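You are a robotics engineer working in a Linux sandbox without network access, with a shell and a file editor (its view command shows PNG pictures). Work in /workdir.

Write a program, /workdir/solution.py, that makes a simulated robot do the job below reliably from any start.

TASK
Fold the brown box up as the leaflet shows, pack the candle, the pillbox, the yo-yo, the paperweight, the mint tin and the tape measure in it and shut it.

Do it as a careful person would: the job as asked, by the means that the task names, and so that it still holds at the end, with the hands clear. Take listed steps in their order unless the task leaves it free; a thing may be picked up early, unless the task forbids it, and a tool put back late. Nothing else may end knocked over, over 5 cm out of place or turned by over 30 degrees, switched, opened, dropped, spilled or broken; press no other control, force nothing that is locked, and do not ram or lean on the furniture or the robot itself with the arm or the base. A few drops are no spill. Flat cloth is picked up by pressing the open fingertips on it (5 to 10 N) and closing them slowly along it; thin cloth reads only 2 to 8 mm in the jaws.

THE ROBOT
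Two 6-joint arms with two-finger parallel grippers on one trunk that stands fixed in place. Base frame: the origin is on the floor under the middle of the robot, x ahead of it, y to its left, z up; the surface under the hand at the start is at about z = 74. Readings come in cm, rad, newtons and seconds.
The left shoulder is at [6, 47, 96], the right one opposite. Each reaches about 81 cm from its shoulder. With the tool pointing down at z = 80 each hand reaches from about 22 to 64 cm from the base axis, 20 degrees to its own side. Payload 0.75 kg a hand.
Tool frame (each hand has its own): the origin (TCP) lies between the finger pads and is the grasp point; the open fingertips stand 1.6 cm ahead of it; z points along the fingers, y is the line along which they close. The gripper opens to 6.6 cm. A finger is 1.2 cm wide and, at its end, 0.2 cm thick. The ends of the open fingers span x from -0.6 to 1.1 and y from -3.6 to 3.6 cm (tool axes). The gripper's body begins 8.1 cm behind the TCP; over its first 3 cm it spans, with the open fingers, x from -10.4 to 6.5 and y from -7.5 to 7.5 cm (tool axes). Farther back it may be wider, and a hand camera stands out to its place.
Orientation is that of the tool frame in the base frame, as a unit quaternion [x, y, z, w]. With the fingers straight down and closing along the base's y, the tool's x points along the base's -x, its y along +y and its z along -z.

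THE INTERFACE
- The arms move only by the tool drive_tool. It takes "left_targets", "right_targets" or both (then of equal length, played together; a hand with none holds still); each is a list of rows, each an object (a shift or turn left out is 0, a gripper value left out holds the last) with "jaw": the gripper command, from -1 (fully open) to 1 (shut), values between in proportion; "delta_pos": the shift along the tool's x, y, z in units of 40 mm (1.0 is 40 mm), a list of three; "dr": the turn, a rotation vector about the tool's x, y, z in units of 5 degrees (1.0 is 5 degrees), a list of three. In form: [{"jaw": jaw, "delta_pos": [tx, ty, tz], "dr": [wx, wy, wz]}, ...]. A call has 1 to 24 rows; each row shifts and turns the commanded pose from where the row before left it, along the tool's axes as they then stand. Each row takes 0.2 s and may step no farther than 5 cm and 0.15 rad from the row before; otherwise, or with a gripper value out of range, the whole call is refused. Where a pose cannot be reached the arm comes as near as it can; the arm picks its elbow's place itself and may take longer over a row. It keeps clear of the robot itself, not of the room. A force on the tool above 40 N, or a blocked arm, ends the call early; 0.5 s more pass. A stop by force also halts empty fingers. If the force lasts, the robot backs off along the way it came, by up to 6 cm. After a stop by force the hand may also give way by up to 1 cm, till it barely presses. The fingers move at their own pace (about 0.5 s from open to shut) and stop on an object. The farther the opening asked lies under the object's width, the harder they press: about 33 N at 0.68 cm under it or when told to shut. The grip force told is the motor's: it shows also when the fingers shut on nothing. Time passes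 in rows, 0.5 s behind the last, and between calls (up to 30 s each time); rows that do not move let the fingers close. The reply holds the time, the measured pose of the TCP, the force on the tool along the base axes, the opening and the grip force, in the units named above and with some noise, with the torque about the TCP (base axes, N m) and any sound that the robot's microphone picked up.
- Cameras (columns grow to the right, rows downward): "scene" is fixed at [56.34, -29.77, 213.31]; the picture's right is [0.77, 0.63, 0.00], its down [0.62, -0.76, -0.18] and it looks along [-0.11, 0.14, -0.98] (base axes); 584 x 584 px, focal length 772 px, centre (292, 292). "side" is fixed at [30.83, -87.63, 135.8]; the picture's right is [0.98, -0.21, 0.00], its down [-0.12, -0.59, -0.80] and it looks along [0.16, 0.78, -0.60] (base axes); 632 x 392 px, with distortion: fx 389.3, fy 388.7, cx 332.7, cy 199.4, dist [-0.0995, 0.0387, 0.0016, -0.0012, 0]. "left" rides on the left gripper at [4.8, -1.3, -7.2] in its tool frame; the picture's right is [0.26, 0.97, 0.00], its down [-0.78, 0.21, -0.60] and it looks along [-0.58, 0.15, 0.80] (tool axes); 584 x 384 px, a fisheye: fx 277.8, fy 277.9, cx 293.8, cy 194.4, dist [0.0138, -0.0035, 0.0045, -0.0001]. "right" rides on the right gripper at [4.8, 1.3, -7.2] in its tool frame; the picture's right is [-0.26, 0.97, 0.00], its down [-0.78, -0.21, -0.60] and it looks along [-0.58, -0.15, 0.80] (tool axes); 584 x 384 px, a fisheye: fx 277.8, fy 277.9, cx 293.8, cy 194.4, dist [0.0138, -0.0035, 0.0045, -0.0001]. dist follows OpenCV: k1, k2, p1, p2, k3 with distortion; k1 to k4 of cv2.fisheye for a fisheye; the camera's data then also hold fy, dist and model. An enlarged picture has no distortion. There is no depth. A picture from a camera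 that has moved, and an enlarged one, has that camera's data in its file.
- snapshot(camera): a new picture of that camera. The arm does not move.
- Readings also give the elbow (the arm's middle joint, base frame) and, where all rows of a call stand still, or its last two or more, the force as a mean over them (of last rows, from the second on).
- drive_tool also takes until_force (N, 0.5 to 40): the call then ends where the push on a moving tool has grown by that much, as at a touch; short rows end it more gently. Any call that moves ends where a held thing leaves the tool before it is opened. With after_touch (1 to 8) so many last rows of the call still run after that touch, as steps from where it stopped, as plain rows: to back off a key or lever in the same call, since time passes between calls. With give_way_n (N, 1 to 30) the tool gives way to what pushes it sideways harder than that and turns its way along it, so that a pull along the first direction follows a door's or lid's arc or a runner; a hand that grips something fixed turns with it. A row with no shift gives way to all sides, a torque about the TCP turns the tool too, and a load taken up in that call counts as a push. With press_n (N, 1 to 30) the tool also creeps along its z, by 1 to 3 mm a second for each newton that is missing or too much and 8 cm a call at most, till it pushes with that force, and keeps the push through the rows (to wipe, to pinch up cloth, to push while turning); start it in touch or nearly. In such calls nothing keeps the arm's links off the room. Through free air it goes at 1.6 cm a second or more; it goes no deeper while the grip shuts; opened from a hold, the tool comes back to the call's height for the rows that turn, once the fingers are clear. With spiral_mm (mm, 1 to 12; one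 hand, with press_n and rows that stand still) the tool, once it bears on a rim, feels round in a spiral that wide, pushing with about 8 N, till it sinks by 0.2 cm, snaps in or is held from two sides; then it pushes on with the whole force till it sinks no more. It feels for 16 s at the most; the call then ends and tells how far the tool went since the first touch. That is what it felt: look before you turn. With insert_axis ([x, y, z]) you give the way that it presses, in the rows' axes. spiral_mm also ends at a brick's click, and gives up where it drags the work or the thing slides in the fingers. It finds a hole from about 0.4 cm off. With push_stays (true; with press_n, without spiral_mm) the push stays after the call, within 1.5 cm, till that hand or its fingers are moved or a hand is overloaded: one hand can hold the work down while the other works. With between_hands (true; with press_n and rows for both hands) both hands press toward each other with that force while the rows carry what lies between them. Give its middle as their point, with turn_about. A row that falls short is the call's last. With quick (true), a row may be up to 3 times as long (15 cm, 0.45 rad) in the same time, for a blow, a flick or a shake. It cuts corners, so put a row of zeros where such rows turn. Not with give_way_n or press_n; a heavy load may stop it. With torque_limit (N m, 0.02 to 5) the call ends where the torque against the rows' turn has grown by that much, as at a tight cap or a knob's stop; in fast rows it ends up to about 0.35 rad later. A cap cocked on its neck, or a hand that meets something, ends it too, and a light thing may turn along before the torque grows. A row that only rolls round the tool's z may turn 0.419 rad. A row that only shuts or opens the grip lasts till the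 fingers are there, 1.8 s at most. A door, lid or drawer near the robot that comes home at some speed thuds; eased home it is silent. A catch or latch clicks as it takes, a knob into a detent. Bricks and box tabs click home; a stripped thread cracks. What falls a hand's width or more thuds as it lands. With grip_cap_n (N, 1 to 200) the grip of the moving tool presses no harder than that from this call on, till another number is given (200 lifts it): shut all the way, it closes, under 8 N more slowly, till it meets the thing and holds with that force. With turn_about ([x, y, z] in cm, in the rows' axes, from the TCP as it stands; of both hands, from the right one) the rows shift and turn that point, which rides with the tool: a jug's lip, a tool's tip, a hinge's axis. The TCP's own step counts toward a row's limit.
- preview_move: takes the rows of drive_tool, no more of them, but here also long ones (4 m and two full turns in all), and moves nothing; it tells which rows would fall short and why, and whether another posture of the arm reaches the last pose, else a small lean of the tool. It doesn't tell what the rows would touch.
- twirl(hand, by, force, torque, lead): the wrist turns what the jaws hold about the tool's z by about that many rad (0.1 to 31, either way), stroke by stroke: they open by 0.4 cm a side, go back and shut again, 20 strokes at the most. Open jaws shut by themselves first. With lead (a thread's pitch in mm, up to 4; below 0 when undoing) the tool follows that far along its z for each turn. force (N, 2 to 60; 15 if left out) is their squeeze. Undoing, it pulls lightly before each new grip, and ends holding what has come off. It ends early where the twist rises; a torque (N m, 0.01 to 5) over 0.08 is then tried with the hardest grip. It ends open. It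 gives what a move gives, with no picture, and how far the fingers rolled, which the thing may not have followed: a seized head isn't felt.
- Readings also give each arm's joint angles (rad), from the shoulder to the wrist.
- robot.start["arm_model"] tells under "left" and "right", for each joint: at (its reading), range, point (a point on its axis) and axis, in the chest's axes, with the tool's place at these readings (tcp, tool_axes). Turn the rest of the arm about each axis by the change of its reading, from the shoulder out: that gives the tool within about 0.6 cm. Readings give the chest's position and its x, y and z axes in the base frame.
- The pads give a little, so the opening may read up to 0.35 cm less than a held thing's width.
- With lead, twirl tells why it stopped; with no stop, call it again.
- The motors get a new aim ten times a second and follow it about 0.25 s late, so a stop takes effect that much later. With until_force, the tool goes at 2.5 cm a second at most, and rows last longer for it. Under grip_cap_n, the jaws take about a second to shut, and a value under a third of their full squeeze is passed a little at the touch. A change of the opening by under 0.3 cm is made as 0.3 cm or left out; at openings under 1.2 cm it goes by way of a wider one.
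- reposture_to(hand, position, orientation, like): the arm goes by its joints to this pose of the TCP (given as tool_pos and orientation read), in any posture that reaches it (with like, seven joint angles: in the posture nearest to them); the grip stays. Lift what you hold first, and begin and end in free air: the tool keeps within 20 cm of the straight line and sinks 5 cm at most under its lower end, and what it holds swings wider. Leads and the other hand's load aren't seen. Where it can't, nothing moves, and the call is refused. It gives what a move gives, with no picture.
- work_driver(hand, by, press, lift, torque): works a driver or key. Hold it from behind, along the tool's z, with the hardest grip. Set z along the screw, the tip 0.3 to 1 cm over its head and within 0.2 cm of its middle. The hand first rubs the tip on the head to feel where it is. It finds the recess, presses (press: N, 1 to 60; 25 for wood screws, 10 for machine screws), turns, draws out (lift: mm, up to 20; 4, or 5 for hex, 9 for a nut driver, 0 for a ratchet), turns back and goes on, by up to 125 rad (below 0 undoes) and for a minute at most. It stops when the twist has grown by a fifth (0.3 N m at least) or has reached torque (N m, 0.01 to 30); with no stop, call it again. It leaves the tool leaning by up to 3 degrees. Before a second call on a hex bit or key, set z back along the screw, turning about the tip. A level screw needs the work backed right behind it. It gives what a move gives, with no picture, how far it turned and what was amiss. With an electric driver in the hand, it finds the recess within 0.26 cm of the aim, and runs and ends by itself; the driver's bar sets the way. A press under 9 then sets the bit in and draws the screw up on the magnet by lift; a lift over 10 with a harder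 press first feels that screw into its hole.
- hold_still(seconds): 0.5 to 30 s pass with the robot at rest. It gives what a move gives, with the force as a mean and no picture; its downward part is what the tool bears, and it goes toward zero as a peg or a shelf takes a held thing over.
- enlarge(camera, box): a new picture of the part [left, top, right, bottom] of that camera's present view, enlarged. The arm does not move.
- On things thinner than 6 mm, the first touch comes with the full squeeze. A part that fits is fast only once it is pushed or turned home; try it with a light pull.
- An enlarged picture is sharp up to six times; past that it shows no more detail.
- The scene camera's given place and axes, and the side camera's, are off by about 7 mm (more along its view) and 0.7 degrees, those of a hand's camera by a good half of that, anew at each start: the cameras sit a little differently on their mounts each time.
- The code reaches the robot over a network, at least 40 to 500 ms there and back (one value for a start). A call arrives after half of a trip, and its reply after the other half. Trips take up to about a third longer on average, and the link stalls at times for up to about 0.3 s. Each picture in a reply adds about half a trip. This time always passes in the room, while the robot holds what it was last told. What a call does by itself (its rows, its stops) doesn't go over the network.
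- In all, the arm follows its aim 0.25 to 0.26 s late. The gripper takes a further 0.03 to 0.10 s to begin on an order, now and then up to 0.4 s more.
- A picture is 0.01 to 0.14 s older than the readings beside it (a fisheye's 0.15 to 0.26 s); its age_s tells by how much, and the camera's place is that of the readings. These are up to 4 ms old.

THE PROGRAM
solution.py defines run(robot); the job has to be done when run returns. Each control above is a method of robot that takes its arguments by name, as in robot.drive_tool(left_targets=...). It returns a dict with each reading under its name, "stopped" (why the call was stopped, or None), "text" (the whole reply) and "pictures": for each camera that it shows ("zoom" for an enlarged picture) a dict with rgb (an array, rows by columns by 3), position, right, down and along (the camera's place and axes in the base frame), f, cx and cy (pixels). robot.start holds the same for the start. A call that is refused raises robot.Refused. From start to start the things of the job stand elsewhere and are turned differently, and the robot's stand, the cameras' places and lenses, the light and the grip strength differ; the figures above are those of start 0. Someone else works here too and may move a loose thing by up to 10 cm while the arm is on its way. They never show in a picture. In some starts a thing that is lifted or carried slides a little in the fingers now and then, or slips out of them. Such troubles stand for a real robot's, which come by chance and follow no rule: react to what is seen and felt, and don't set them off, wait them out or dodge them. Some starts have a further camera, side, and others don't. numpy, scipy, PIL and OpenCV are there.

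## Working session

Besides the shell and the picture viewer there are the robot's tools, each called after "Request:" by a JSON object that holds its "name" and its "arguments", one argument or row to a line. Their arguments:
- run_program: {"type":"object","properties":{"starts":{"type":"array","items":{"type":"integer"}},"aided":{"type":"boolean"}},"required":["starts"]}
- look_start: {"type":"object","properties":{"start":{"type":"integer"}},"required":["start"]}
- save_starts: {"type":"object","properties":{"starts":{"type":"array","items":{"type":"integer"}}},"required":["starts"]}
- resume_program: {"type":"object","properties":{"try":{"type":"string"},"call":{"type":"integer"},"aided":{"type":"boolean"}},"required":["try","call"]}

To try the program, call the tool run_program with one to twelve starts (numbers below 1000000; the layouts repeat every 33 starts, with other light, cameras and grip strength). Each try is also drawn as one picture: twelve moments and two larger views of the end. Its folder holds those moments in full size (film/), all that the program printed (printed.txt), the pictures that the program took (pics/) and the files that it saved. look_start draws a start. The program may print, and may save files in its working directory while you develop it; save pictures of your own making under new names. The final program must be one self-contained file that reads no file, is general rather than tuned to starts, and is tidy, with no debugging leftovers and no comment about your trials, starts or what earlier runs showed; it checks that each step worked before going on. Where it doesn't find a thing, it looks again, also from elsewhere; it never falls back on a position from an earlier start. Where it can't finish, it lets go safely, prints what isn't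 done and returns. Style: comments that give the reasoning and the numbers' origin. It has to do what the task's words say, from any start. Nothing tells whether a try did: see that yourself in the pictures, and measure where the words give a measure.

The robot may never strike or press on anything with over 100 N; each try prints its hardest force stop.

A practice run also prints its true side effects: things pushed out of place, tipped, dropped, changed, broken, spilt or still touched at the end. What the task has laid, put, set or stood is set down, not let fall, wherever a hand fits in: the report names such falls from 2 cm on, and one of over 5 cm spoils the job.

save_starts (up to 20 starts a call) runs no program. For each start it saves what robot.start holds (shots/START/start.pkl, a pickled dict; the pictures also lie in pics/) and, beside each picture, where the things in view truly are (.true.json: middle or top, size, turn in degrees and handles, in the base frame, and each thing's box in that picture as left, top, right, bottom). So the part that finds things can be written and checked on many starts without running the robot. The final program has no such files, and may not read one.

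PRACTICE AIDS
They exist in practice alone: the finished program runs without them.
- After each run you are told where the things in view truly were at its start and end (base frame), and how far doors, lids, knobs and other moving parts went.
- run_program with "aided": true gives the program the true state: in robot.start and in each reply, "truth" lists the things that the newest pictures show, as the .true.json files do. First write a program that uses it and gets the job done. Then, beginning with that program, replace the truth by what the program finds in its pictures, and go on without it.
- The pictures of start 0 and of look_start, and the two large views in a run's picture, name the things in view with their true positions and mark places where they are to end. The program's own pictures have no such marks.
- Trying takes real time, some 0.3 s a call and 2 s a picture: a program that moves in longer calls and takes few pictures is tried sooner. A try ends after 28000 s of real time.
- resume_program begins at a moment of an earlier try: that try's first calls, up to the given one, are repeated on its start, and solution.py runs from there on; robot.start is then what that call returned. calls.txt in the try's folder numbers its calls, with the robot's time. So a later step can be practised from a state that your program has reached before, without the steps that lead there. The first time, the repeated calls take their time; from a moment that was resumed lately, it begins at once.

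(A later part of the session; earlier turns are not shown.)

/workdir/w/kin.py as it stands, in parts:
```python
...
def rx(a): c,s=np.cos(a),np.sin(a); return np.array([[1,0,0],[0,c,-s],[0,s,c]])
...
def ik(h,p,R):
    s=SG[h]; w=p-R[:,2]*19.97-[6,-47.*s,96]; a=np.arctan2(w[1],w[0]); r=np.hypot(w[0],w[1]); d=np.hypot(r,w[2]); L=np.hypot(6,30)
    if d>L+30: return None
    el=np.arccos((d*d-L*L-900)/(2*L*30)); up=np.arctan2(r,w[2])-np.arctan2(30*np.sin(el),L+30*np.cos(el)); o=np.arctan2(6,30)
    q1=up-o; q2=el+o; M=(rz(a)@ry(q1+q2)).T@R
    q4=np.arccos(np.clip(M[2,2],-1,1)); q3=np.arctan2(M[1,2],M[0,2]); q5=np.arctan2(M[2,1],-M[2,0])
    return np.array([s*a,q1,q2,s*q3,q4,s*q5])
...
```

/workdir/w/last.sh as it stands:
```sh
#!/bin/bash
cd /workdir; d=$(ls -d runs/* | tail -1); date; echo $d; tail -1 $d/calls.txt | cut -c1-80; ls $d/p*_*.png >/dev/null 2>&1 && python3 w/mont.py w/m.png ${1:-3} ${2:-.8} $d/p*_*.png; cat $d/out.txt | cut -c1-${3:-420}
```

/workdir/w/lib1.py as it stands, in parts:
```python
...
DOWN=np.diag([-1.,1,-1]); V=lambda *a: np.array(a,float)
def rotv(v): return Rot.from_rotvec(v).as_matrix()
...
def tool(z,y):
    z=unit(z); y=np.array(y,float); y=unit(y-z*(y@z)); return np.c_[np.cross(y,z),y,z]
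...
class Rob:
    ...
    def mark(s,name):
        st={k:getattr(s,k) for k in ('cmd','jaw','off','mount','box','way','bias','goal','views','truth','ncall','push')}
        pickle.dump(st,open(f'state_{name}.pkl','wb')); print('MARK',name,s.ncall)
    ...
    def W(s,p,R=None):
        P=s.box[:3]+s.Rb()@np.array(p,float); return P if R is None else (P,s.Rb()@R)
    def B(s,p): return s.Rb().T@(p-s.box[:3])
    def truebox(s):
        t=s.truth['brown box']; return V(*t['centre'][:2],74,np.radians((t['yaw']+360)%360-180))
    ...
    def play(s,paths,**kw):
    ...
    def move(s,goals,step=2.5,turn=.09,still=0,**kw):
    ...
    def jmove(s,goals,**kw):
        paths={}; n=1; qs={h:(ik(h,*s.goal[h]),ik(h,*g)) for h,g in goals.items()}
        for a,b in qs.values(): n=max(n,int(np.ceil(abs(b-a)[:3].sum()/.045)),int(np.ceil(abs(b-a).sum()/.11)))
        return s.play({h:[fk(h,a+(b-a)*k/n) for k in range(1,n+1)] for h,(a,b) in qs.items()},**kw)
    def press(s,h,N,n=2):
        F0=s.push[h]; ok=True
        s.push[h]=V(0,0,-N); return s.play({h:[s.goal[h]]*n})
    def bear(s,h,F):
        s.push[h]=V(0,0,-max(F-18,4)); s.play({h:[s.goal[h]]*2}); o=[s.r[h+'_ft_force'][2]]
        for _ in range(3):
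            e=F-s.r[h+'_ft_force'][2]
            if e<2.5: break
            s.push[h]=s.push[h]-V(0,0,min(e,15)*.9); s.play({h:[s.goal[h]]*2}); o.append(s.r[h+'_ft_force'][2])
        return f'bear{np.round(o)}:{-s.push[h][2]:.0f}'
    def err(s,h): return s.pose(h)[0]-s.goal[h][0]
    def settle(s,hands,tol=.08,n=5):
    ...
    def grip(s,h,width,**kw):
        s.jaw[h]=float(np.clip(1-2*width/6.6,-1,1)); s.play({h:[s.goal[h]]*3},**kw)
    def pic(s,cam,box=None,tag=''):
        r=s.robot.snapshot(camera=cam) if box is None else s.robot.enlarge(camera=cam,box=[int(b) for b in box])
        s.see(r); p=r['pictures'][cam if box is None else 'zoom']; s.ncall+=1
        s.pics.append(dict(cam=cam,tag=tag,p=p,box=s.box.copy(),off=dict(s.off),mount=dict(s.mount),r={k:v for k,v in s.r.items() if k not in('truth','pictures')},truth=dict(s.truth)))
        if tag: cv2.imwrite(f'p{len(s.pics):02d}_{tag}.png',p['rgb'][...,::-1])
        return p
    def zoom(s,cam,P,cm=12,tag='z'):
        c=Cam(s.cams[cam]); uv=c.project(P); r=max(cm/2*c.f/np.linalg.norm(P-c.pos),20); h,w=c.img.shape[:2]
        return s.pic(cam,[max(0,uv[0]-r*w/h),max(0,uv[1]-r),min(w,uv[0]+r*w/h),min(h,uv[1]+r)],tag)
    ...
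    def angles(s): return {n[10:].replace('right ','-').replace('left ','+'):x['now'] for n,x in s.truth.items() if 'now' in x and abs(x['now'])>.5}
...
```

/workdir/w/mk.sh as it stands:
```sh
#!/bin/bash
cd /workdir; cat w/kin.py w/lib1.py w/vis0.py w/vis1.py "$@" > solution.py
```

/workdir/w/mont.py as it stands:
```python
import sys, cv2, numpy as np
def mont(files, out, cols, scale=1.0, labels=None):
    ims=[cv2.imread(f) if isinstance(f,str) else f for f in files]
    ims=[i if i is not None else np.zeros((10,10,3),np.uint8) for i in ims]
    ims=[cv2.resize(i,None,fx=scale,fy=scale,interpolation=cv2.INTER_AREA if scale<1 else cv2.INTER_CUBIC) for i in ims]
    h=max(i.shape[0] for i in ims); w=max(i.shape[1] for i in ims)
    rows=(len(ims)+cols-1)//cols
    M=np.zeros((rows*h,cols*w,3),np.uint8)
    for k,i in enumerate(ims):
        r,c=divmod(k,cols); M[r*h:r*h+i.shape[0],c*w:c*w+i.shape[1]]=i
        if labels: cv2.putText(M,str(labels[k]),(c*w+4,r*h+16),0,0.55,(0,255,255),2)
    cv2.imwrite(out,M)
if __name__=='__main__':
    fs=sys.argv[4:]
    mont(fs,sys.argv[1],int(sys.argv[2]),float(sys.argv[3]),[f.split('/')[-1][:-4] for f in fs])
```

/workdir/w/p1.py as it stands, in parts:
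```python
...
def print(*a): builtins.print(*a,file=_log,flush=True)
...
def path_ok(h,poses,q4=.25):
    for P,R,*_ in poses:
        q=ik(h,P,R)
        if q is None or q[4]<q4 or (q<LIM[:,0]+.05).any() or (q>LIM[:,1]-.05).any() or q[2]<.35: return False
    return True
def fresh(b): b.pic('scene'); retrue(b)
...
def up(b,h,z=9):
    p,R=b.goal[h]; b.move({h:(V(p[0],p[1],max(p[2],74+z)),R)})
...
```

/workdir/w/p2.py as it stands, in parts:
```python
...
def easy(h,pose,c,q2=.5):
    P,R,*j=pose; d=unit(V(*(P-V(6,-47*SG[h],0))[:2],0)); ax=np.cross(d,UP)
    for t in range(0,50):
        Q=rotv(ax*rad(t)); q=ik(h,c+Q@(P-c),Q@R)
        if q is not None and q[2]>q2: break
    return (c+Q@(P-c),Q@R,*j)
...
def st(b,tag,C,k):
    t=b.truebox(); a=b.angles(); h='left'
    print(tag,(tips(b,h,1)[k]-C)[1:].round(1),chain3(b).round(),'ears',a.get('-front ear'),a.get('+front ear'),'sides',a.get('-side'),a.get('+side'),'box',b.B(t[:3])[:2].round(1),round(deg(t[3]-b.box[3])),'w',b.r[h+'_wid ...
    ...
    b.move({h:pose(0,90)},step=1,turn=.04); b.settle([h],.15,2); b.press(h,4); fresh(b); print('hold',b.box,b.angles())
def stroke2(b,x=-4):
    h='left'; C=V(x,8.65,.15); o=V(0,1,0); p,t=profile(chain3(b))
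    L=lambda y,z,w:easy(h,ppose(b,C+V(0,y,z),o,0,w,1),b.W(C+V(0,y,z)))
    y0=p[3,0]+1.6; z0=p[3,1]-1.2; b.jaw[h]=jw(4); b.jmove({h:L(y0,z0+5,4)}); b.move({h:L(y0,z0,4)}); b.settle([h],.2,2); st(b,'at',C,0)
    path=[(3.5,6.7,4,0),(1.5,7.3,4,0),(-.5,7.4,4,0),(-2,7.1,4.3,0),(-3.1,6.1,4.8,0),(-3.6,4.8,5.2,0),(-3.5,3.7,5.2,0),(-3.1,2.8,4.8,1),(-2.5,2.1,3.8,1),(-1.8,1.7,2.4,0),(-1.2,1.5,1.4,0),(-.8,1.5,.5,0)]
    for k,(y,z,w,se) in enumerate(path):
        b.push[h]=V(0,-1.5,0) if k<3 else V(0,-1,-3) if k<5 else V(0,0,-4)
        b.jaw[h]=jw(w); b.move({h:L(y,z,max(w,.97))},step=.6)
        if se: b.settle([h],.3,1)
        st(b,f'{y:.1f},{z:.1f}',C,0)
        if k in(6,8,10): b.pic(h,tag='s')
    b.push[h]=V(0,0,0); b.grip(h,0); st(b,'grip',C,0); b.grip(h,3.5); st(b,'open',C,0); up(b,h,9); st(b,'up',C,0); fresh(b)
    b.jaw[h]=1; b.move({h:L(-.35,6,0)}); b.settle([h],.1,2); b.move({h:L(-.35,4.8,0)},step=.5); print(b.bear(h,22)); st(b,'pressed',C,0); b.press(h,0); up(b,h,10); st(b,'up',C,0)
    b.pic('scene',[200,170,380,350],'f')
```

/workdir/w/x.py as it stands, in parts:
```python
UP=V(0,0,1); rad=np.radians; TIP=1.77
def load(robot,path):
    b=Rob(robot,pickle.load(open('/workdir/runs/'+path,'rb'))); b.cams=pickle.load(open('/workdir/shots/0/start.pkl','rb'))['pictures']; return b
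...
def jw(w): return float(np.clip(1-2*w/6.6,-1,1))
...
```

Request:
{"name": "resume_program", "arguments": {
  "try": "031_start0",
  "call": 691,
  "aided": true
}}

```text
start 0: the program ran to its end; ended at 1024 s after 44 calls; force stops 0; side effects: favour box right side is still touched; picture: runs/034_start0/film.png
truly, at the start (base frame, cm): brown box middle [41.4, -15.2, 74.1], turned -172.0 degrees; candle middle [34.2, 22.2, 76.2], turned -90.0 degrees; brown box inside top [41.5, -15.3, 74.3], turned -172.0 degrees; pillbox middle [34.2, 13.2, 75.8], turned -90.0 degrees; yo-yo middle [43.2, 22.1, 76.2], turned -90.0 degrees; paperweight middle [43.2, 13.1, 75.9], turned -90.0 degrees; mint tin middle [52.2, 22.1, 75.7], turned -90.0 degrees; tape measure middle [51.9, 13.1, 75.7], turned -90.0 degrees; blue kit board middle [43.2, 17.6, 74.4], turned -90.0 degrees; brown box right front ear middle [27.7, -5.7, 74.1], turned to -0.0 degrees (shut 90.0, open 0.0); brown box wall top middle [39.7, -1.8, 74.1], turned to -0.0 degrees (shut 90.0, open 0.0); brown box front wall middle [40.0, -4.3, 74.1], turned to -0.0 degrees (shut 90.0, open 0.0); brown box inner wall middle [39.3, 0.8, 74.1], turned to 0.0 degrees (shut 90.0, open 0.0); brown box right side middle [29.1, -16.8, 74.1], turned to 0.0 degrees (shut 90.0, open 0.0); brown box left front ear middle [52.3, -2.4, 74.1], turned to -0.0 degrees (shut 90.0, open 0.0); brown box right back ear middle [30.6, -27.6, 74.1], turned to 0.0 degrees (shut 90.0, open 0.0)
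truly, at the end (base frame, cm): brown box middle [38.6, -11.4, 74.1], turned -180.0 degrees; candle middle [34.2, 22.2, 76.2], turned -90.0 degrees; brown box inside top [38.6, -11.5, 74.3], turned -180.0 degrees; pillbox middle [38.0, 15.5, 75.8], turned -91.0 degrees; yo-yo middle [43.2, 22.1, 76.2], turned -90.0 degrees; paperweight middle [43.2, 13.1, 75.9], turned -90.0 degrees; mint tin middle [52.2, 22.1, 75.7], turned -90.0 degrees; tape measure middle [51.9, 13.1, 75.7], turned -90.0 degrees; brown box right side middle [28.5, -11.4, 76.4], turned to 90.3 degrees (shut 90.0, open 0.0); brown box right back ear middle [30.9, -20.8, 76.4], turned to 65.8 degrees (shut 90.0, open 0.0); brown box inner wall middle [38.6, -1.5, 79.3], turned to 43.4 degrees (shut 90.0, open 0.0); brown box wall top middle [38.6, 0.4, 77.7], turned to 56.1 degrees (shut 90.0, open 0.0); brown box right front ear middle [31.3, -2.9, 76.4], turned to 87.1 degrees (shut 90.0, open 0.0); brown box front wall middle [38.6, -1.1, 75.8], turned to 45.5 degrees (shut 90.0, open 0.0); brown box back wall middle [38.7, -22.3, 74.1], turned to 0.0 degrees (shut 90.0, open 0.0); brown box left front ear middle [46.3, -2.5, 76.7], turned to 79.8 degrees (shut 90.0, open 0.0)
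truly, parts that move: brown box right front ear turns from 90 (shut) to 0 (open) degrees: -0 at the start, -0 to 90.1 on the way, 87.1 at the end; brown box wall top turns from 90 (shut) to 0 (open) degrees: -0 at the start, -0 to 98.4 on the way, 56.1 at the end; brown box front wall turns from 90 (shut) to 0 (open) degrees: -0 at the start, -0 to 90.7 on the way, 45.5 at the end; brown box inner wall turns from 90 (shut) to 0 (open) degrees: 0 at the start, 0 to 89.7 on the way, 43.4 at the end; brown box right side turns from 90 (shut) to 0 (open) degrees: 0 at the start, 0 to 90.6 on the way, 90.3 at the end; brown box left front ear turns from 90 (shut) to 0 (open) degrees: -0 at the start, -0 to 105 on the way, 79.8 at the end; brown box right back ear turns from 90 (shut) to 0 (open) degrees: 0 at the start, 0 to 65.8 on the way, 65.8 at the end; brown box left side turns from 90 (shut) to 0 (open) degrees: 73 at the start, 73 to 73 on the way, 73 at the end
```

```bash
cd /workdir; w/last.sh 2 .8 320
```

```text
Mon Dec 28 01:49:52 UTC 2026
runs/034_start0
735 1024.4 s enlarge
  ! stops so far: 5, the hardest at 40 N
hold [ 38.58 -11.87  74.     0.  ] {'-front ear': 85.4, 'wall top': 20.1, 'front wall': 38.1, 'inner wall': 1.4, '-side': 89.5, '+front ear': 66.3, '-back ear': 65.8, '+side': 73.0, '+back ear': 61.7, '-lid wing': 93.8, '+lid wing': 85.7, 'lid flap': 92.9}
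MARK sh 700
at [7.9 5.3] [38. 20.  1.] ears 85.6 66.3 sides 89.6 73.0 box [0.2 0.1] 0 w 4.0 0.1 tilt 0 [7.5, -10.2, -3.8]
3.5,6.7 [3.4 7.1] [46. 41. 10.] ears 86.5 70.5 sides 89.6 73.0 box [ 0.3 -0. ] -1 w 3.96 0.1 tilt 0 [-8.0, 15.4, 7.0]
1.5,7.3 [1.4 7.5] [61. 38.  9.] ears 87.8 78.2 sides 89.7 73.0 box [ 0.3 -0. ] -1 w 4.0 0.0 tilt 0 [-8.6, 17.5, 2.6]
-0.5,7.4 [-0.5  7.5] [78. 34.  6.] ears 88.9 85.2 sides 89.8 73.0 box [ 0.3 -0. ] -1 w 4.0 0.0 tilt 0 [-9.5, 20.8, 1.7]
-2.0,7.1 [-1.9  7. ] [90. 34.  6.] ears 89.8 98.7 sides 89.9 73.0 box [ 0.3 -0. ] -1 w 4.25 0.2 tilt 0 [-10.5, 21.3, 3.7]
-3.1,6.1 [-2.9  6.1] [91. 52. 11.] ears 90.1 105.0 sides 89.9 73.0 box [ 0.3 -0.1] -1 w 4.7 0.0 tilt 0 [-11.0, 23.6, 5.0]
-3.6,4.8 [-3.6  4.8] [91. 76. 12.] ears 90.1 98.0 sides 90.0 73.0 box [ 0.4 -0.2] -2 w 5.18 0.1 tilt 0 [-6.7, 13.9, 6.7]
-3.5,3.7 [-3.4  3.6] [90. 97. 12.] ears 89.6 92.6 sides 90.0 73.0 box [ 0.4 -0.2] -2 w 5.22 0.0 tilt 0 [0.2, 0.5, 8.4]
-3.1,2.8 [-3.   2.6] [90. 98. 32.] ears 89.9 90.0 sides 90.0 73.0 box [ 0.3 -0.1] -1 w 4.85 0.2 tilt 0 [0.4, 2.3, 8.4]
-2.5,2.1 [-2.4  1.4] [90. 98. 50.] ears 90.0 90.0 sides 90.1 73.0 box [0.1 0.3] 0 w 3.89 1.1 tilt 0 [-1.0, 0.6, 6.6]
-1.8,1.7 [-1.8  1.2] [90. 98. 58.] ears 89.7 89.7 sides 90.1 73.0 box [-0.1  0.7] 1 w 2.41 1.5 tilt 1 [-5.4, 7.4, 7.9]
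-1.2,1.5 [-1.4  1.2] [89. 93. 67.] ears 89.5 89.5 sides 90.0 73.0 box [-0.1  0.7] 1 w 2.07 29.8 tilt 1 [5.5, -13.8, 13.6]
-0.8,1.5 [-1.4  1.2] [89. 90. 71.] ears 89.5 89.5 sides 90.0 73.0 box [-0.1  0.7] 1 w 2.04 28.0 tilt 0 [4.8, -14.8, 11.6]
grip [-1.1  1.2] [89. 78. 90.] ears 89.5 89.5 sides 90.0 73.0 box [-0.1  0.7] 1 w 1.63 24.5 tilt 1 [5.0, -13.4, 10.4]
open [-1.9  0.9] [88. 81. 76.] ears 89.5 89.4 sides 90.0 73.0 box [-0.1  0.6] 1 w 3.51 0.4 tilt 1 [2.3, -8.0, 4.6]
up [-2.1  7. ] [51. 56. 43.] ears 87.1 81.6 sides 89.8 73.0 box [0.  0.5] 0 w 3.51 0.1 tilt 0 [6.6, -12.4, -4.8]
bear[11. 17. 20.]:18
pressed [-0.3  4.5] [45. 68. 55.] ears 87.3 87.3 sides 90.5 73.0 box [0.2 0.1] 0 w 0.0 25.2 tilt 0 [1.4, -1.0, 20.1]
up [-0.3  7.8] [46. 56. 43.] ears 87.1 79.8 sides 90.3 73.0 box [0.2 0.1] 0 w 0.0 24.9 tilt 0 [0.3, -0.8, -7.1]
MARK rolled 735
```

```bash
cd /workdir
python3 - <<'E'
s=open('/workdir/w/p2.py').read()
a=s.index("    path=[(3.5,6.7,4,0)")
s=s[:a]+'''    path=[(3.5,6.7,4,0),(1.5,7.3,4,0),(-.5,7.4,4,0),(-2,7.1,4.3,0),(-3.1,6.1,4.8,0),(-3.5,4.8,5.2,0),(-3.5,3.4,5.2,0),(-3.3,1.8,4.8,0),(-3.2,.3,4.4,1),(-2.6,.3,3.2,0),(-2,.3,2.1,0),(-1.4,.3,1.2,0),(-.8,.3,.3,0)]
    for k,(y,z,w,se) in enumerate(path):
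        b.push[h]=V(0,-1.5,0) if k<3 else V(0,-1,-3) if k<5 else V(0,0,-3)
        b.jaw[h]=jw(w); b.move({h:L(y,z,max(w,.97))},step=.6)
        if se: b.settle([h],.3,1)
        st(b,f'{y:.1f},{z:.1f}',C,0)
        if k in(8,): b.pic(h,tag='s')
    b.push[h]=V(0,0,0); b.grip(h,0); st(b,'grip',C,0); print(b.r.keys()); b.grip(h,3.5); st(b,'open',C,0); up(b,h,9); st(b,'up',C,0); fresh(b); b.mark('rolled'); b.pic(h,tag='s')
    b.jaw[h]=1; b.move({h:L(-.5,6,0)}); b.settle([h],.1,2); b.move({h:L(-.5,4.8,0)},step=.5)
    for F in(18,24,30): print(b.bear(h,F)); st(b,'pressed',C,0)
    b.press(h,0); up(b,h,10); st(b,'up',C,0); b.grip('right',3.5); up(b,'right',10)
    b.pic('scene',[200,170,380,350],'f'); b.mark('seated')
'''
open('/workdir/w/p2.py','w').write(s)
E
cat > w/e9.py <<'E'
def main(robot):
    b=load(robot,'034_start0/state_sh.pkl'); stroke2(b)
E
w/mk.sh w/x.py w/p1.py w/p2.py w/e9.py
```

```text
(no output)
```

Request:
{"name": "resume_program", "arguments": {
  "try": "034_start0",
  "call": 700,
  "aided": true
}}

```text
start 0: the program ran to its end; ended at 1035 s after 42 calls; force stops 3, the hardest at 40 N; side effects: favour box is still touched; favour box front is still touched; favour box inner is still touched; picture: runs/035_start0/film.png
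truly, at the start (base frame, cm): brown box middle [41.4, -15.2, 74.1], turned -172.0 degrees; candle middle [34.2, 22.2, 76.2], turned -90.0 degrees; brown box inside top [41.5, -15.3, 74.3], turned -172.0 degrees; pillbox middle [34.2, 13.2, 75.8], turned -90.0 degrees; yo-yo middle [43.2, 22.1, 76.2], turned -90.0 degrees; paperweight middle [43.2, 13.1, 75.9], turned -90.0 degrees; mint tin middle [52.2, 22.1, 75.7], turned -90.0 degrees; tape measure middle [51.9, 13.1, 75.7], turned -90.0 degrees; blue kit board middle [43.2, 17.6, 74.4], turned -90.0 degrees; brown box right front ear middle [27.7, -5.7, 74.1], turned to -0.0 degrees (shut 90.0, open 0.0); brown box wall top middle [39.7, -1.8, 74.1], turned to -0.0 degrees (shut 90.0, open 0.0); brown box front wall middle [40.0, -4.3, 74.1], turned to -0.0 degrees (shut 90.0, open 0.0); brown box inner wall middle [39.3, 0.8, 74.1], turned to 0.0 degrees (shut 90.0, open 0.0); brown box right side middle [29.1, -16.8, 74.1], turned to 0.0 degrees (shut 90.0, open 0.0); brown box left front ear middle [52.3, -2.4, 74.1], turned to -0.0 degrees (shut 90.0, open 0.0); brown box right back ear middle [30.6, -27.6, 74.1], turned to 0.0 degrees (shut 90.0, open 0.0)
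truly, at the end (base frame, cm): brown box middle [38.0, -9.0, 75.9], turned -178.0 degrees; candle middle [34.2, 22.2, 76.2], turned -90.0 degrees; brown box inside top [38.0, -9.1, 76.0], turned -178.0 degrees; pillbox middle [34.2, 13.2, 75.8], turned -90.0 degrees; yo-yo middle [43.2, 22.1, 76.2], turned -90.0 degrees; paperweight middle [43.2, 13.1, 75.9], turned -90.0 degrees; mint tin middle [52.2, 22.1, 75.7], turned -90.0 degrees; tape measure middle [51.9, 13.1, 75.7], turned -90.0 degrees; brown box right front ear middle [30.5, -0.9, 78.7], turned to 89.4 degrees (shut 90.0, open 0.0); brown box inner wall middle [37.9, -1.8, 79.2], turned to 113.1 degrees (shut 90.0, open 0.0); brown box front wall middle [37.8, -0.3, 78.3], turned to 88.1 degrees (shut 90.0, open 0.0); brown box wall top middle [37.9, -0.5, 80.9], turned to 37.3 degrees (shut 90.0, open 0.0); brown box right back ear middle [30.5, -18.6, 78.3], turned to 65.8 degrees (shut 90.0, open 0.0); brown box right side middle [27.9, -9.3, 78.5], turned to 87.9 degrees (shut 90.0, open 0.0); brown box left front ear middle [45.2, -0.4, 78.2], turned to 89.4 degrees (shut 90.0, open 0.0); brown box back wall middle [38.4, -19.9, 75.6], turned to -1.3 degrees (shut 90.0, open 0.0)
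truly, parts that move: brown box right front ear turns from 90 (shut) to 0 (open) degrees: -0 at the start, -0 to 90.1 on the way, 89.4 at the end; brown box wall top turns from 90 (shut) to 0 (open) degrees: -0 at the start, -0 to 97.9 on the way, 37.3 at the end; brown box front wall turns from 90 (shut) to 0 (open) degrees: -0 at the start, -0 to 90.7 on the way, 88.1 at the end; brown box inner wall turns from 90 (shut) to 0 (open) degrees: 0 at the start, 0 to 113.1 on the way, 113.1 at the end; brown box right side turns from 90 (shut) to 0 (open) degrees: 0 at the start, 0 to 90.2 on the way, 87.9 at the end; brown box left front ear turns from 90 (shut) to 0 (open) degrees: -0 at the start, -0 to 104.9 on the way, 89.4 at the end; brown box right back ear turns from 90 (shut) to 0 (open) degrees: 0 at the start, 0 to 65.8 on the way, 65.8 at the end; brown box left side turns from 90 (shut) to 0 (open) degrees: 73 at the start, 73 to 73 on the way, 73 at the end
```

```bash
cd /workdir; w/last.sh 3 .8 420
```

```text
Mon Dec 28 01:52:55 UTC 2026
runs/035_start0
742 1035.0 s enlarge
  ! stops so far: 5, the hardest at 40 N
at [7.8 5.7] [38. 20.  1.] ears 85.6 66.3 sides 89.6 73.0 box [0.2 0.1] 0 w 4.0 0.1 tilt 0 [5.2, -10.2, -0.8]
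3.5,6.7 [3.4 7.2] [47. 40.  9.] ears 86.6 71.0 sides 89.6 73.0 box [ 0.3 -0. ] -1 w 3.96 0.1 tilt 1 [-9.1, 16.2, 4.8]
1.5,7.3 [1.5 7.6] [62. 37.  8.] ears 87.8 78.5 sides 89.8 73.0 box [ 0.3 -0. ] -1 w 4.0 0.0 tilt 1 [-9.4, 17.8, 3.2]
-0.5,7.4 [-0.5  7.6] [79. 33.  6.] ears 88.9 85.4 sides 89.9 73.0 box [ 0.3 -0. ] -1 w 4.0 0.0 tilt 0 [-10.5, 21.4, 0.9]
-2.0,7.1 [-1.9  7.1] [90. 33.  6.] ears 89.8 98.5 sides 89.9 73.0 box [ 0.3 -0. ] -1 w 4.25 0.0 tilt 0 [-10.1, 20.4, 3.4]
-3.1,6.1 [-2.8  6.2] [91. 51. 11.] ears 90.1 104.9 sides 89.9 73.0 box [ 0.3 -0.1] -1 w 4.7 0.1 tilt 0 [-10.7, 24.9, 4.7]
-3.5,4.8 [-3.5  4.9] [91. 74. 12.] ears 90.1 98.0 sides 90.0 73.0 box [ 0.3 -0.1] -1 w 5.18 0.2 tilt 0 [-9.8, 19.6, 6.3]
-3.5,3.4 [-3.4  3.7] [91. 96. 12.] ears 90.1 94.1 sides 90.0 73.0 box [ 0.3 -0.1] -1 w 5.18 0.1 tilt 0 [3.0, -3.5, 8.5]
-3.3,1.8 [-3.3  2. ] [90. 98. 38.] ears 89.6 89.7 sides 90.0 73.0 box [ 0.3 -0.1] -1 w 4.77 0.5 tilt 0 [2.1, -4.1, 8.0]
-3.2,0.3 [-3.8  0. ] [88. 95. 38.] ears 89.5 89.5 sides 90.1 73.0 box [0.1 0.3] 0 w 4.37 0.0 tilt 1 [7.8, -18.5, 4.9]
-2.6,0.3 [-3.7  0.1] [87. 93. 41.] ears 89.5 89.5 sides 90.0 73.0 box [0.1 0.4] 0 w 4.0 27.2 tilt 1 [1.4, -7.2, 5.0]
-2.0,0.3 [-3.6  0.1] [87. 88. 48.] ears 89.4 89.4 sides 90.0 73.0 box [0.1 0.4] 0 w 3.89 31.3 tilt 1 [-10.8, 17.7, 4.1]
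-1.4,0.3 [-3.5  0.1] [87. 88. 48.] ears 89.4 89.4 sides 90.0 73.0 box [0.1 0.4] 0 w 3.89 31.5 tilt 1 [8.3, -21.5, 2.5]
-0.8,0.3 [-3.   0.1] [85. 69. 73.] ears 89.3 89.3 sides 90.0 73.0 box [0.  0.5] 0 w 3.51 26.4 tilt 1 [9.2, -24.3, 1.8]
grip [-3.   0.1] [85. 68. 73.] ears 89.3 89.3 sides 90.0 73.0 box [0.  0.6] 0 w 3.51 26.7 tilt 1 [-0.6, -1.2, -0.1]
dict_keys(['stopped', 'text', 'time_s', 'left_tool_pos', 'left_orientation', 'left_ft_force', 'left_mean force', 'left_moment', 'left_width', 'left_finger_force', 'left_joint angles', 'left_elbow', 'right_tool_pos', 'right_orientation', 'right_ft_force', 'right_mean force', 'right_moment', 'right_width', 'right_finger_force', 'right_joint angles', 'right_elbow', "left joints allow a turn about the tool's z of", 'ches
open [-3.   0.1] [85. 68. 73.] ears 89.3 89.3 sides 90.0 73.0 box [0.  0.6] 0 w 3.51 26.9 tilt 1 [-0.6, -3.3, -1.3]
  ! stopped in row 3 (left hand): the held thing left the tool; the commanded pose is now the measured one
STOP stopped in row 3 (left hand): the held thing left the tool; the commanded pose is now the measured one
up [-1.8  2.4] [85. 51. 94.] ears 89.3 89.3 sides 90.0 73.0 box [0.2 1.5] 0 w 3.26 24.5 tilt 1 [6.0, -12.1, 0.4]
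MARK rolled 722
  ! stops so far: 6, the hardest at 40 N
  ! stopped in row 2 (left hand): the force on the tool passed its limit at 40 N (the readings are from after the stop); the commanded pose is now the measured one
STOP stopped in row 2 (left hand): the force on the tool passed its limit at 40 N (the readings are from after the stop); the commanded pose is now the measured one
  ! stops so far: 7, the hardest at 40 N
  ! stopped in row 5 (left hand): the force on the tool passed its limit at 40 N (the readings are from after the stop); the commanded pose is now the measured one
STOP stopped in row 5 (left hand): the force on the tool passed its limit at 40 N (the readings are from after the stop); the commanded pose is now the measured one
bear[ 5.  9. 12. 12.]:29
pressed [-2.5  1.4] [ 86.  47. 100.] ears 89.3 89.3 sides 88.4 73.0 box [-0.5  0.6] 1 w 3.07 27.7 tilt 1 [1.8, -3.8, 12.2]
bear[-1.  6. 13. 18.]:43
pressed [-2.4  1. ] [ 87.  47. 100.] ears 89.3 89.3 sides 87.5 73.0 box [-0.6  0.7] 1 w 3.11 28.1 tilt 1 [-1.1, 0.4, 18.3]
bear[ 0.  9. 16. 21.]:52
pressed [-2.3  0.8] [88. 48. 99.] ears 89.4 89.4 sides 87.4 73.0 box [-0.6  0.7] 1 w 3.07 28.1 tilt 1 [-3.6, 4.8, 20.8]
  ! stops so far: 8, the hardest at 40 N
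  ! stopped in row 3 (left hand): the force on the tool passed its limit at 40 N (the readings are from after the stop); the commanded pose is now the measured one
STOP stopped in row 3 (left hand): the force on the tool passed its limit at 40 N (the readings are from after the stop); the commanded pose is now the measured one
up [-1.4  2.1] [ 88.  38. 113.] ears 89.4 89.4 sides 87.8 73.0 box [-0.6  1.5] 2 w 2.77 32.6 tilt 4 [6.2, -12.1, -2.1]
MARK seated 742
```

```bash
cd /workdir; python3 - <<'E'
s=open('/workdir/w/p2.py').read()
a=s.index("    path=[(3.5,6.7,4,0)"); e=s.index("    b.push[h]=V(0,0,0); b.grip(h,0)")
s=s[:a]+'''    path=[(3.5,6.7,4,0),(1.5,7.3,4,0),(-.5,7.4,4,0),(-2,7.1,4.3,0),(-3.1,6.1,4.8,0),(-3.5,4.8,5.2,0),(-3.5,3.4,5.2,0),(-3.1,2.4,4.4,0),(-2.9,2.2,3.4,0),(-2.5,1.8,2.8,0),(-2.4,.9,2.7,0),(-2.4,0,2.7,0),(-1.9,0,1.9,0),(-1.4,0,1.1,0),(-.8,0,.3,0)]
    for k,(y,z,w,se) in enumerate(path):
        b.push[h]=V(0,-1.5,0) if k<3 else V(0,-1,-3) if k<5 else V(0,0,-3)
        b.jaw[h]=jw(w); b.move({h:L(y,z,max(w,.97))},step=.6)
        if k==8: b.push['right']=V(0,0,0); b.grip('right',4)
        st(b,f'{y:.1f},{z:.1f}',C,0)
        if k in(11,): b.pic(h,tag='s')
'''+s[e:]
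s=s.replace("print(b.r.keys()); ","").replace("def stroke2(b,x=-4)","def stroke2(b,x=-2)")
open('/workdir/w/p2.py','w').write(s)
E
w/mk.sh w/x.py w/p1.py w/p2.py w/e9.py
```

```text
(no output)
```

Request:
{"name": "resume_program", "arguments": {
  "try": "034_start0",
  "call": 700,
  "aided": true
}}

```text
start 0: the program ran to its end; ended at 1037 s after 45 calls; force stops 0; side effects: none; picture: runs/036_start0/film.png
truly, at the start (base frame, cm): brown box middle [41.4, -15.2, 74.1], turned -172.0 degrees; candle middle [34.2, 22.2, 76.2], turned -90.0 degrees; brown box inside top [41.5, -15.3, 74.3], turned -172.0 degrees; pillbox middle [34.2, 13.2, 75.8], turned -90.0 degrees; yo-yo middle [43.2, 22.1, 76.2], turned -90.0 degrees; paperweight middle [43.2, 13.1, 75.9], turned -90.0 degrees; mint tin middle [52.2, 22.1, 75.7], turned -90.0 degrees; tape measure middle [51.9, 13.1, 75.7], turned -90.0 degrees; blue kit board middle [43.2, 17.6, 74.4], turned -90.0 degrees; brown box right front ear middle [27.7, -5.7, 74.1], turned to -0.0 degrees (shut 90.0, open 0.0); brown box wall top middle [39.7, -1.8, 74.1], turned to -0.0 degrees (shut 90.0, open 0.0); brown box front wall middle [40.0, -4.3, 74.1], turned to -0.0 degrees (shut 90.0, open 0.0); brown box inner wall middle [39.3, 0.8, 74.1], turned to 0.0 degrees (shut 90.0, open 0.0); brown box right side middle [29.1, -16.8, 74.1], turned to 0.0 degrees (shut 90.0, open 0.0); brown box left front ear middle [52.3, -2.4, 74.1], turned to -0.0 degrees (shut 90.0, open 0.0); brown box right back ear middle [30.6, -27.6, 74.1], turned to 0.0 degrees (shut 90.0, open 0.0)
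truly, at the end (base frame, cm): brown box middle [38.7, -11.9, 74.2], turned 180.0 degrees; candle middle [34.2, 22.2, 76.2], turned -90.0 degrees; brown box inside top [38.7, -12.0, 74.3], turned 180.0 degrees; pillbox middle [38.0, 15.5, 75.8], turned -91.0 degrees; yo-yo middle [43.2, 22.1, 76.2], turned -90.0 degrees; paperweight middle [43.2, 13.1, 75.9], turned -90.0 degrees; mint tin middle [52.2, 22.1, 75.7], turned -90.0 degrees; tape measure middle [51.9, 13.1, 75.7], turned -90.0 degrees; brown box wall top middle [38.7, -3.5, 78.7], turned to 88.0 degrees (shut 90.0, open 0.0); brown box inner wall middle [38.7, -3.9, 76.5], turned to 91.1 degrees (shut 90.0, open 0.0); brown box front wall middle [38.7, -3.2, 76.4], turned to 89.3 degrees (shut 90.0, open 0.0); brown box right side middle [28.5, -11.9, 76.4], turned to 89.9 degrees (shut 90.0, open 0.0); brown box right back ear middle [30.8, -21.2, 76.4], turned to 65.6 degrees (shut 90.0, open 0.0); brown box right front ear middle [31.4, -3.5, 76.4], turned to 89.6 degrees (shut 90.0, open 0.0); brown box left front ear middle [46.0, -3.5, 76.4], turned to 89.6 degrees (shut 90.0, open 0.0); brown box back wall middle [38.7, -22.8, 74.2], turned to -0.0 degrees (shut 90.0, open 0.0)
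truly, parts that move: brown box right front ear turns from 90 (shut) to 0 (open) degrees: -0 at the start, -0 to 90.1 on the way, 89.6 at the end; brown box wall top turns from 90 (shut) to 0 (open) degrees: -0 at the start, -0 to 98.5 on the way, 88 at the end; brown box front wall turns from 90 (shut) to 0 (open) degrees: -0 at the start, -0 to 90.7 on the way, 89.3 at the end; brown box inner wall turns from 90 (shut) to 0 (open) degrees: 0 at the start, 0 to 109.2 on the way, 91.1 at the end; brown box right side turns from 90 (shut) to 0 (open) degrees: 0 at the start, 0 to 90 on the way, 89.9 at the end; brown box left front ear turns from 90 (shut) to 0 (open) degrees: -0 at the start, -0 to 105.1 on the way, 89.6 at the end; brown box right back ear turns from 90 (shut) to 0 (open) degrees: 0 at the start, 0 to 65.8 on the way, 65.6 at the end; brown box back wall turns from 90 (shut) to 0 (open) degrees: 0.2 at the start, -1.1 to 0.2 on the way, -0 at the end
```

```bash
cd /workdir; w/last.sh 3 .8 420
```

```text
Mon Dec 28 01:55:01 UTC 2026
runs/036_start0
745 1036.6 s enlarge
  ! stops so far: 5, the hardest at 40 N
at [7.8 5.5] [38. 20.  1.] ears 85.6 66.3 sides 89.6 73.0 box [0.2 0.1] 0 w 4.0 0.1 tilt 0 [9.4, -13.1, -3.6]
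3.5,6.7 [3.4 7.2] [47. 39.  8.] ears 86.6 71.1 sides 89.6 73.0 box [ 0.3 -0.1] -1 w 3.96 0.1 tilt 0 [-9.2, 16.2, 5.1]
1.5,7.3 [1.3 7.6] [62. 38.  9.] ears 87.8 78.4 sides 89.7 73.0 box [ 0.3 -0.1] -1 w 4.0 0.0 tilt 0 [-10.9, 18.1, 4.2]
-0.5,7.4 [-0.4  7.6] [78. 33.  6.] ears 88.8 84.9 sides 89.8 73.0 box [ 0.3 -0.1] -1 w 4.0 0.1 tilt 0 [-12.0, 21.5, 1.6]
-2.0,7.1 [-1.9  7.1] [90. 33.  6.] ears 89.6 98.0 sides 89.9 73.0 box [ 0.3 -0.1] -1 w 4.25 0.1 tilt 0 [-11.2, 22.0, 3.2]
-3.1,6.1 [-3.   6.2] [91. 52. 11.] ears 90.1 105.1 sides 89.9 73.0 box [ 0.3 -0.1] -1 w 4.7 0.0 tilt 0 [-11.1, 23.3, 5.3]
-3.5,4.8 [-3.6  5.1] [91. 71. 12.] ears 90.1 98.2 sides 90.0 73.0 box [ 0.4 -0.2] -2 w 5.14 0.1 tilt 0 [-2.1, 4.0, 7.2]
-3.5,3.4 [-3.5  3.6] [90. 98. 12.] ears 89.7 93.3 sides 90.0 73.0 box [ 0.4 -0.2] -2 w 5.22 0.1 tilt 1 [5.0, -7.7, 9.1]
-3.1,2.4 [-3.3  2.8] [91. 98. 27.] ears 90.1 91.8 sides 90.0 73.0 box [ 0.3 -0. ] -1 w 4.4 0.1 tilt 1 [-3.8, 8.8, 8.9]
-2.9,2.2 [-3.1  2.5] [91. 98. 29.] ears 90.0 90.0 sides 90.0 73.0 box [0.1 0.3] 0 w 3.4 0.7 tilt 0 [-10.0, 17.3, 6.4]
  ! stopped in row 1 (left hand): the held thing left the tool; the commanded pose is now the measured one
STOP stopped in row 1 (left hand): the held thing left the tool; the commanded pose is now the measured one
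-2.5,1.8 [-2.5  1.6] [88. 96. 51.] ears 89.5 89.5 sides 90.0 73.0 box [0.1 0.3] 0 w 2.81 1.2 tilt 0 [-5.7, 11.2, 0.2]
-2.4,0.9 [-2.4  0.7] [89. 98. 58.] ears 89.5 89.5 sides 90.0 73.0 box [0.1 0.3] 0 w 2.66 2.3 tilt 0 [10.8, -17.4, 3.6]
-2.4,0.0 [-2.4  0.3] [89. 97. 59.] ears 89.5 89.5 sides 90.0 73.0 box [0.1 0.3] 0 w 2.74 3.3 tilt 0 [-6.5, 13.4, 8.0]
-1.9,0.0 [-2.1  0.1] [88. 84. 80.] ears 89.5 89.5 sides 89.9 73.0 box [0.2 0.1] 0 w 2.07 8.9 tilt 0 [-0.2, 1.2, 3.1]
-1.4,0.0 [-1.6  0.1] [ 89.  72. 101.] ears 89.6 89.6 sides 89.9 73.0 box [ 0.2 -0.1] 0 w 1.41 16.2 tilt 0 [12.4, -21.6, 3.0]
-0.8,0.0 [-1.   0.1] [ 90.  71. 109.] ears 89.6 89.6 sides 89.9 73.0 box [ 0.1 -0.1] 0 w 0.81 23.9 tilt 1 [12.0, -22.5, 2.6]
grip [-1.   0.1] [ 90.  71. 109.] ears 89.6 89.6 sides 89.9 73.0 box [ 0.1 -0.1] 0 w 0.81 23.9 tilt 1 [3.9, -6.0, 0.3]
open [-2.3  0.1] [ 90.  77. 102.] ears 89.6 89.6 sides 89.9 73.0 box [ 0.1 -0. ] 0 w 3.55 0.5 tilt 1 [5.3, -11.4, 0.2]
up [-2.1  7.3] [ 90.  78. 101.] ears 89.6 89.6 sides 89.9 73.0 box [0.  0.1] 0 w 3.51 0.1 tilt 1 [0.5, -1.9, -6.4]
MARK rolled 725
  ! heard: click, click
bear[ 9. 14. 18.]:16
pressed [-0.5  4.6] [90. 81. 98.] ears 89.6 89.7 sides 89.9 89.7 box [ 0.3 -0. ] 0 w 0.0 24.0 tilt 0 [-8.6, 14.6, 18.1]
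bear[10. 19. 22.]:23
pressed [-0.4  4.6] [90. 81. 98.] ears 89.6 89.6 sides 89.9 89.7 box [ 0.3 -0. ] 0 w 0.0 24.5 tilt 0 [-5.2, 9.3, 22.1]
bear[16. 24. 26. 31.]:34
pressed [-0.5  4.6] [90. 88. 92.] ears 89.6 90.0 sides 89.9 89.7 box [ 0.3 -0. ] 0 w 0.0 23.7 tilt 0 [9.6, -18.7, 30.6]
up [-0.4  8.4] [89. 88. 91.] ears 89.6 89.6 sides 89.9 89.7 box [ 0.3 -0. ] 0 w 0.0 23.9 tilt 0 [-0.2, 0.2, -7.9]
MARK seated 745
```

```bash
cd /workdir
cp w/p2.py w/p2_front_ok.py
python3 - <<'E'
import json,numpy as np,glob
for s in range(20):
    T={}
    for f in glob.glob(f'shots/{s}/pics/*.true.json'):
        j=json.load(open(f))
        for x in (j if isinstance(j,list) else j.get('things',j)): T[x['name']]=x
    if s==0: print(T['candle'],T['blue kit board'],[k for k in T if not k.startswith('brown')])
    b=T.get('brown box'); k=[v for n,v in T.items() if 'board' in n]
    k=k[0] if k else None
    it=[T[n]['centre'] for n in('candle','pillbox','yo-yo','paperweight','mint tin','tape measure') if n in T]
    it=np.array(it); dl=np.hypot(it[:,0]-6,it[:,1]-47); dr=np.hypot(it[:,0]-6,it[:,1]+47)
    print(s,'box',b['centre'][:2],(b['yaw']+360)%360-180,'board',k and (k['centre'][:2],k['yaw'],k['name']),'L',np.sort(dl).round(),'R',np.sort(dr).round())
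E
```

```text
{'name': 'candle', 'centre': [34.2, 22.2, 76.2], 'size': [4.6, 4.6, 2.6], 'yaw': -90.0, 'tilt': 0, 'foot_top_z': [74.9, 77.5], 'box': [253, 8, 294, 44]} {'name': 'blue kit board', 'centre': [43.2, 17.6, 74.4], 'size': [19.0, 28.0, 0.9], 'yaw': -90.0, 'tilt': 0, 'foot_top_z': [74.0, 74.9], 'box': [158, -35, 330, 183]} ['candle', 'pillbox', 'yo-yo', 'paperweight', 'mint tin', 'tape measure', 'blue kit board']
0 box [41.4, -15.2] 8.0 board ([43.2, 17.6], -90.0, 'blue kit board') L [38. 44. 45. 50. 52. 57.] R [66. 71. 75. 76. 78. 83.]
1 box [44.0, -12.8] -3.0 board ([42.9, 20.4], 95.0, 'blue kit board') L [36. 43. 43. 49. 50. 55.] R [68. 73. 76. 79. 81. 86.]
2 box [44.5, -8.4] -10.0 board None L [46. 50. 54. 58. 62. 66.] R [80. 86. 87. 92. 93. 99.]
3 box [27.2, -34.8] -53.0 board None L [56. 57. 60. 65. 66. 68.] R [49. 50. 58. 58. 67. 67.]
4 box [40.2, -18.7] 20.0 board ([43.4, 13.2], -84.0, 'blue kit board') L [41. 47. 49. 54. 54. 60.] R [62. 67. 70. 73. 74. 80.]
5 box [40.5, -11.8] 11.0 board ([43.1, 18.1], -89.0, 'blue kit board') L [37. 44. 44. 50. 52. 57.] R [67. 71. 75. 76. 79. 84.]
6 box [44.5, -16.4] 23.0 board ([43.6, 19.0], -98.0, 'blue kit board') L [37. 42. 45. 49. 53. 57.] R [69. 72. 76. 78. 80. 84.]
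7 box [39.7, -10.1] -10.0 board ([43.8, 21.0], -92.0, 'blue kit board') L [36. 42. 44. 48. 52. 56.] R [70. 74. 78. 78. 82. 86.]
8 box [46.0, -13.5] 1.0 board ([44.0, 19.2], -88.0, 'blue kit board') L [37. 44. 44. 50. 52. 57.] R [68. 73. 76. 78. 80. 85.]
9 box [41.6, -8.2] -30.0 board None L [41. 46. 49. 54. 57. 61.] R [74. 79. 82. 85. 86. 92.]
10 box [45.9, -13.0] -32.0 board ([43.1, 17.7], -88.0, 'blue kit board') L [38. 44. 44. 50. 52. 57.] R [66. 71. 74. 76. 78. 83.]
11 box [42.8, -26.4] -29.0 board ([44.2, 11.0], -88.0, 'blue kit board') L [43. 49. 50. 56. 56. 62.] R [61. 66. 69. 72. 73. 78.]
12 box [41.3, -26.9] 17.0 board ([52.7, 9.7], -81.0, 'blue kit board') L [51. 57. 58. 63. 63. 69.] R [64. 70. 71. 76. 78. 83.]
13 box [31.6, -13.0] -1.0 board None L [34. 39. 41. 46. 50. 53.] R [68. 70. 74. 77. 79. 82.]
14 box [46.0, -7.6] -2.0 board ([44.5, 24.5], -90.0, 'blue kit board') L [35. 40. 42. 47. 51. 54.] R [73. 77. 82. 82. 85. 90.]
15 box [47.0, -21.6] 4.0 board ([42.0, 18.0], -176.0, 'blue kit board') L [37. 43. 44. 50. 50. 56.] R [65. 70. 72. 77. 80. 84.]
16 box [41.4, -8.8] -16.0 board None L [41. 45. 49. 53. 58. 61.] R [73. 76. 81. 81. 84. 88.]
17 box [44.5, -6.4] -9.0 board ([36.1, 31.8], 176.0, 'blue kit board') L [27. 30. 34. 36. 38. 42.] R [75. 77. 83. 86. 92. 94.]
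18 box [47.3, -24.5] 15.0 board ([48.6, 9.0], -88.0, 'blue kit board') L [48. 54. 54. 60. 61. 67.] R [61. 67. 69. 73. 74. 80.]
19 box [43.5, -23.3] 8.0 board ([40.9, 16.1], 172.0, 'blue kit board') L [38. 43. 46. 49. 50. 56.] R [62. 66. 71. 74. 79. 82.]
```

```bash
cd /workdir; cat > w/p3.py <<'E'
def rest4(b): return {k:v for k,v in b.angles().items() if 'front' not in k and k not in('wall top','inner wall')}
def lpin(b,at,F=22):
    h='left'; R=tool(-UP,V(-1,0,0)); p=lambda dz:easy(h,b.W(V(*at,dz+TIP),R),b.W(V(*at,dz)))
    b.jaw[h]=jw(3); b.jmove({h:p(9)},grip_cap_n=200); b.move({h:p(.4)},step=1.5); print('lpin',p(0)[1][:,0],b.bear(h,F))
def back_up(b,top=86):
    h='right'; fresh(b); lpin(b,(-3,3)); H=V(0,-8.65,.15); G=V(9.66,-21,2.0)
    def pose(be,dz=0):
        p=rad(25-.85*be); z=V(0,np.sin(p),-np.cos(p)); return b.W(H+rx(-rad(be))@(G-H)-z*(TIP+dz),tool(z,V(-1,0,0)))
    print('q',[ik(h,*pose(a)).round(2) for a in(0,45,top)],pose(0)[1][:,0])
    b.jaw[h]=jw(3); b.jmove({h:pose(0,7)}); b.move({h:pose(0)}); b.settle([h],.15,2); b.grip(h,0,grip_cap_n=12)
    for a in range(0,top-5,20):
        b.play({h:[pose(x) for x in np.linspace(a,min(a+20,top),6)[1:]]}); b.pic('scene'); t=b.truebox(); print(a+20,rest4(b),b.B(t[:3]).round(1),b.r[h+'_width'])
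    b.pic('side',tag='b')
    b.play({h:[pose(x) for x in np.linspace(top,48,10)[1:]]}); b.grip(h,3,grip_cap_n=200); b.move({h:pose(48,6)}); b.press('left',0); up(b,'left',12); fresh(b); print('rest',rest4(b))
ITEMS=('candle','pillbox','yo-yo','paperweight','mint tin','tape measure')
def hand_at(P,c,pitch):
    z=rotv(c*rad(pitch))@-UP; R=tool(z,c); return P-z*TIP+UP*.6*abs(np.sin(rad(pitch))),R
def transfer(b,h,name,P,yaw):
    b.pic('scene'); t=b.truth[name]; A=V(*t['centre'][:2],t['foot_top_z'][0]+.3); sz=t['size']; a0=rad(t['yaw'])+(0 if sz[0]<=sz[1] else np.pi/2); w=min(sz[:2])
    rnd=sz[0]==sz[1]; best=None
    for pitch in (0,8,-8,15,-15,22,-22):
        for a in (np.arange(12)*np.pi/6 if rnd else a0+V(0,np.pi)):
            for e in (yaw,yaw+np.pi):
                ps=[hand_at(Q+UP*dz,V(np.cos(x),np.sin(x),0),pitch) for Q,x in((A,a),(P,e)) for dz in(0,7)]
                if path_ok(h,ps):
                    c=abs(pitch)/10+sum(abs(ik(h,*p)[5]) for p in ps)/4
                    if best is None or c<best[0]: best=c,ps,pitch
    if best is None: return False
    a,a1,p,p1=best[1]; b.jaw[h]=-1; b.jmove({h:a1},grip_cap_n=200); b.move({h:(a[0]+UP*2.5,a[1])}); b.settle([h],.12,2); b.move({h:a}); b.grip(h,0,grip_cap_n=15); w1=b.r[h+'_width']
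    b.move({h:a1}); b.jmove({h:p1}); b.move({h:(p[0]+UP*1.5,p[1])}); b.settle([h],.12,2); b.move({h:(p[0]-UP*.1,p[1])},step=.6); e=b.err(h); b.grip(h,min(w1+.9,6.6),grip_cap_n=200); b.move({h:p1}); b.pic('scene')
    print(name,h,'pitch',best[2],'w',w,w1,'err',e,'at',b.B(V(*b.truth[name]['centre'])),'want',b.B(P)); return True
E
cat > w/e9.py <<'E'
def main(robot):
    b=load(robot,'036_start0/state_seated.pkl'); up(b,'left',14); back_up(b); b.mark('back')
    b.jmove({'left':(V(35,20,92),DOWN)})
    h='right'; R=tool(-UP,V(-1,0,0)); pose=lambda z:b.W(V(10.15,2,2.6+TIP+z),R)
    b.jaw[h]=jw(3); b.jmove({h:pose(12)}); b.move({h:pose(0)}); b.grip(h,0); b.box=V(33,-2.5,74,0); b.move({h:pose(0)},step=1); b.grip(h,3); b.move({h:pose(14)}); b.jmove({h:(V(45,-25,102),DOWN)}); fresh(b); print(b.box)
    for n,c in zip(('mint tin','pillbox','paperweight','tape measure','candle','yo-yo'),((5.7,-3.9),(0,-3.9),(-5.7,-3.9),(5.7,2.9),(0,2.9),(-5.7,2.9))):
        if not transfer(b,'left',n,b.W(V(*c,.6)),b.box[3]+np.pi/2): print('no reach',n)
    b.jmove({'left':(V(35,20,92),DOWN)}); fresh(b); b.mark('packed'); b.zoom('scene',b.W(V(0,-5,0)),36,'p')
E
w/mk.sh w/x.py w/p1.py w/p2.py w/p3.py w/e9.py
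```

```text
(no output)
```

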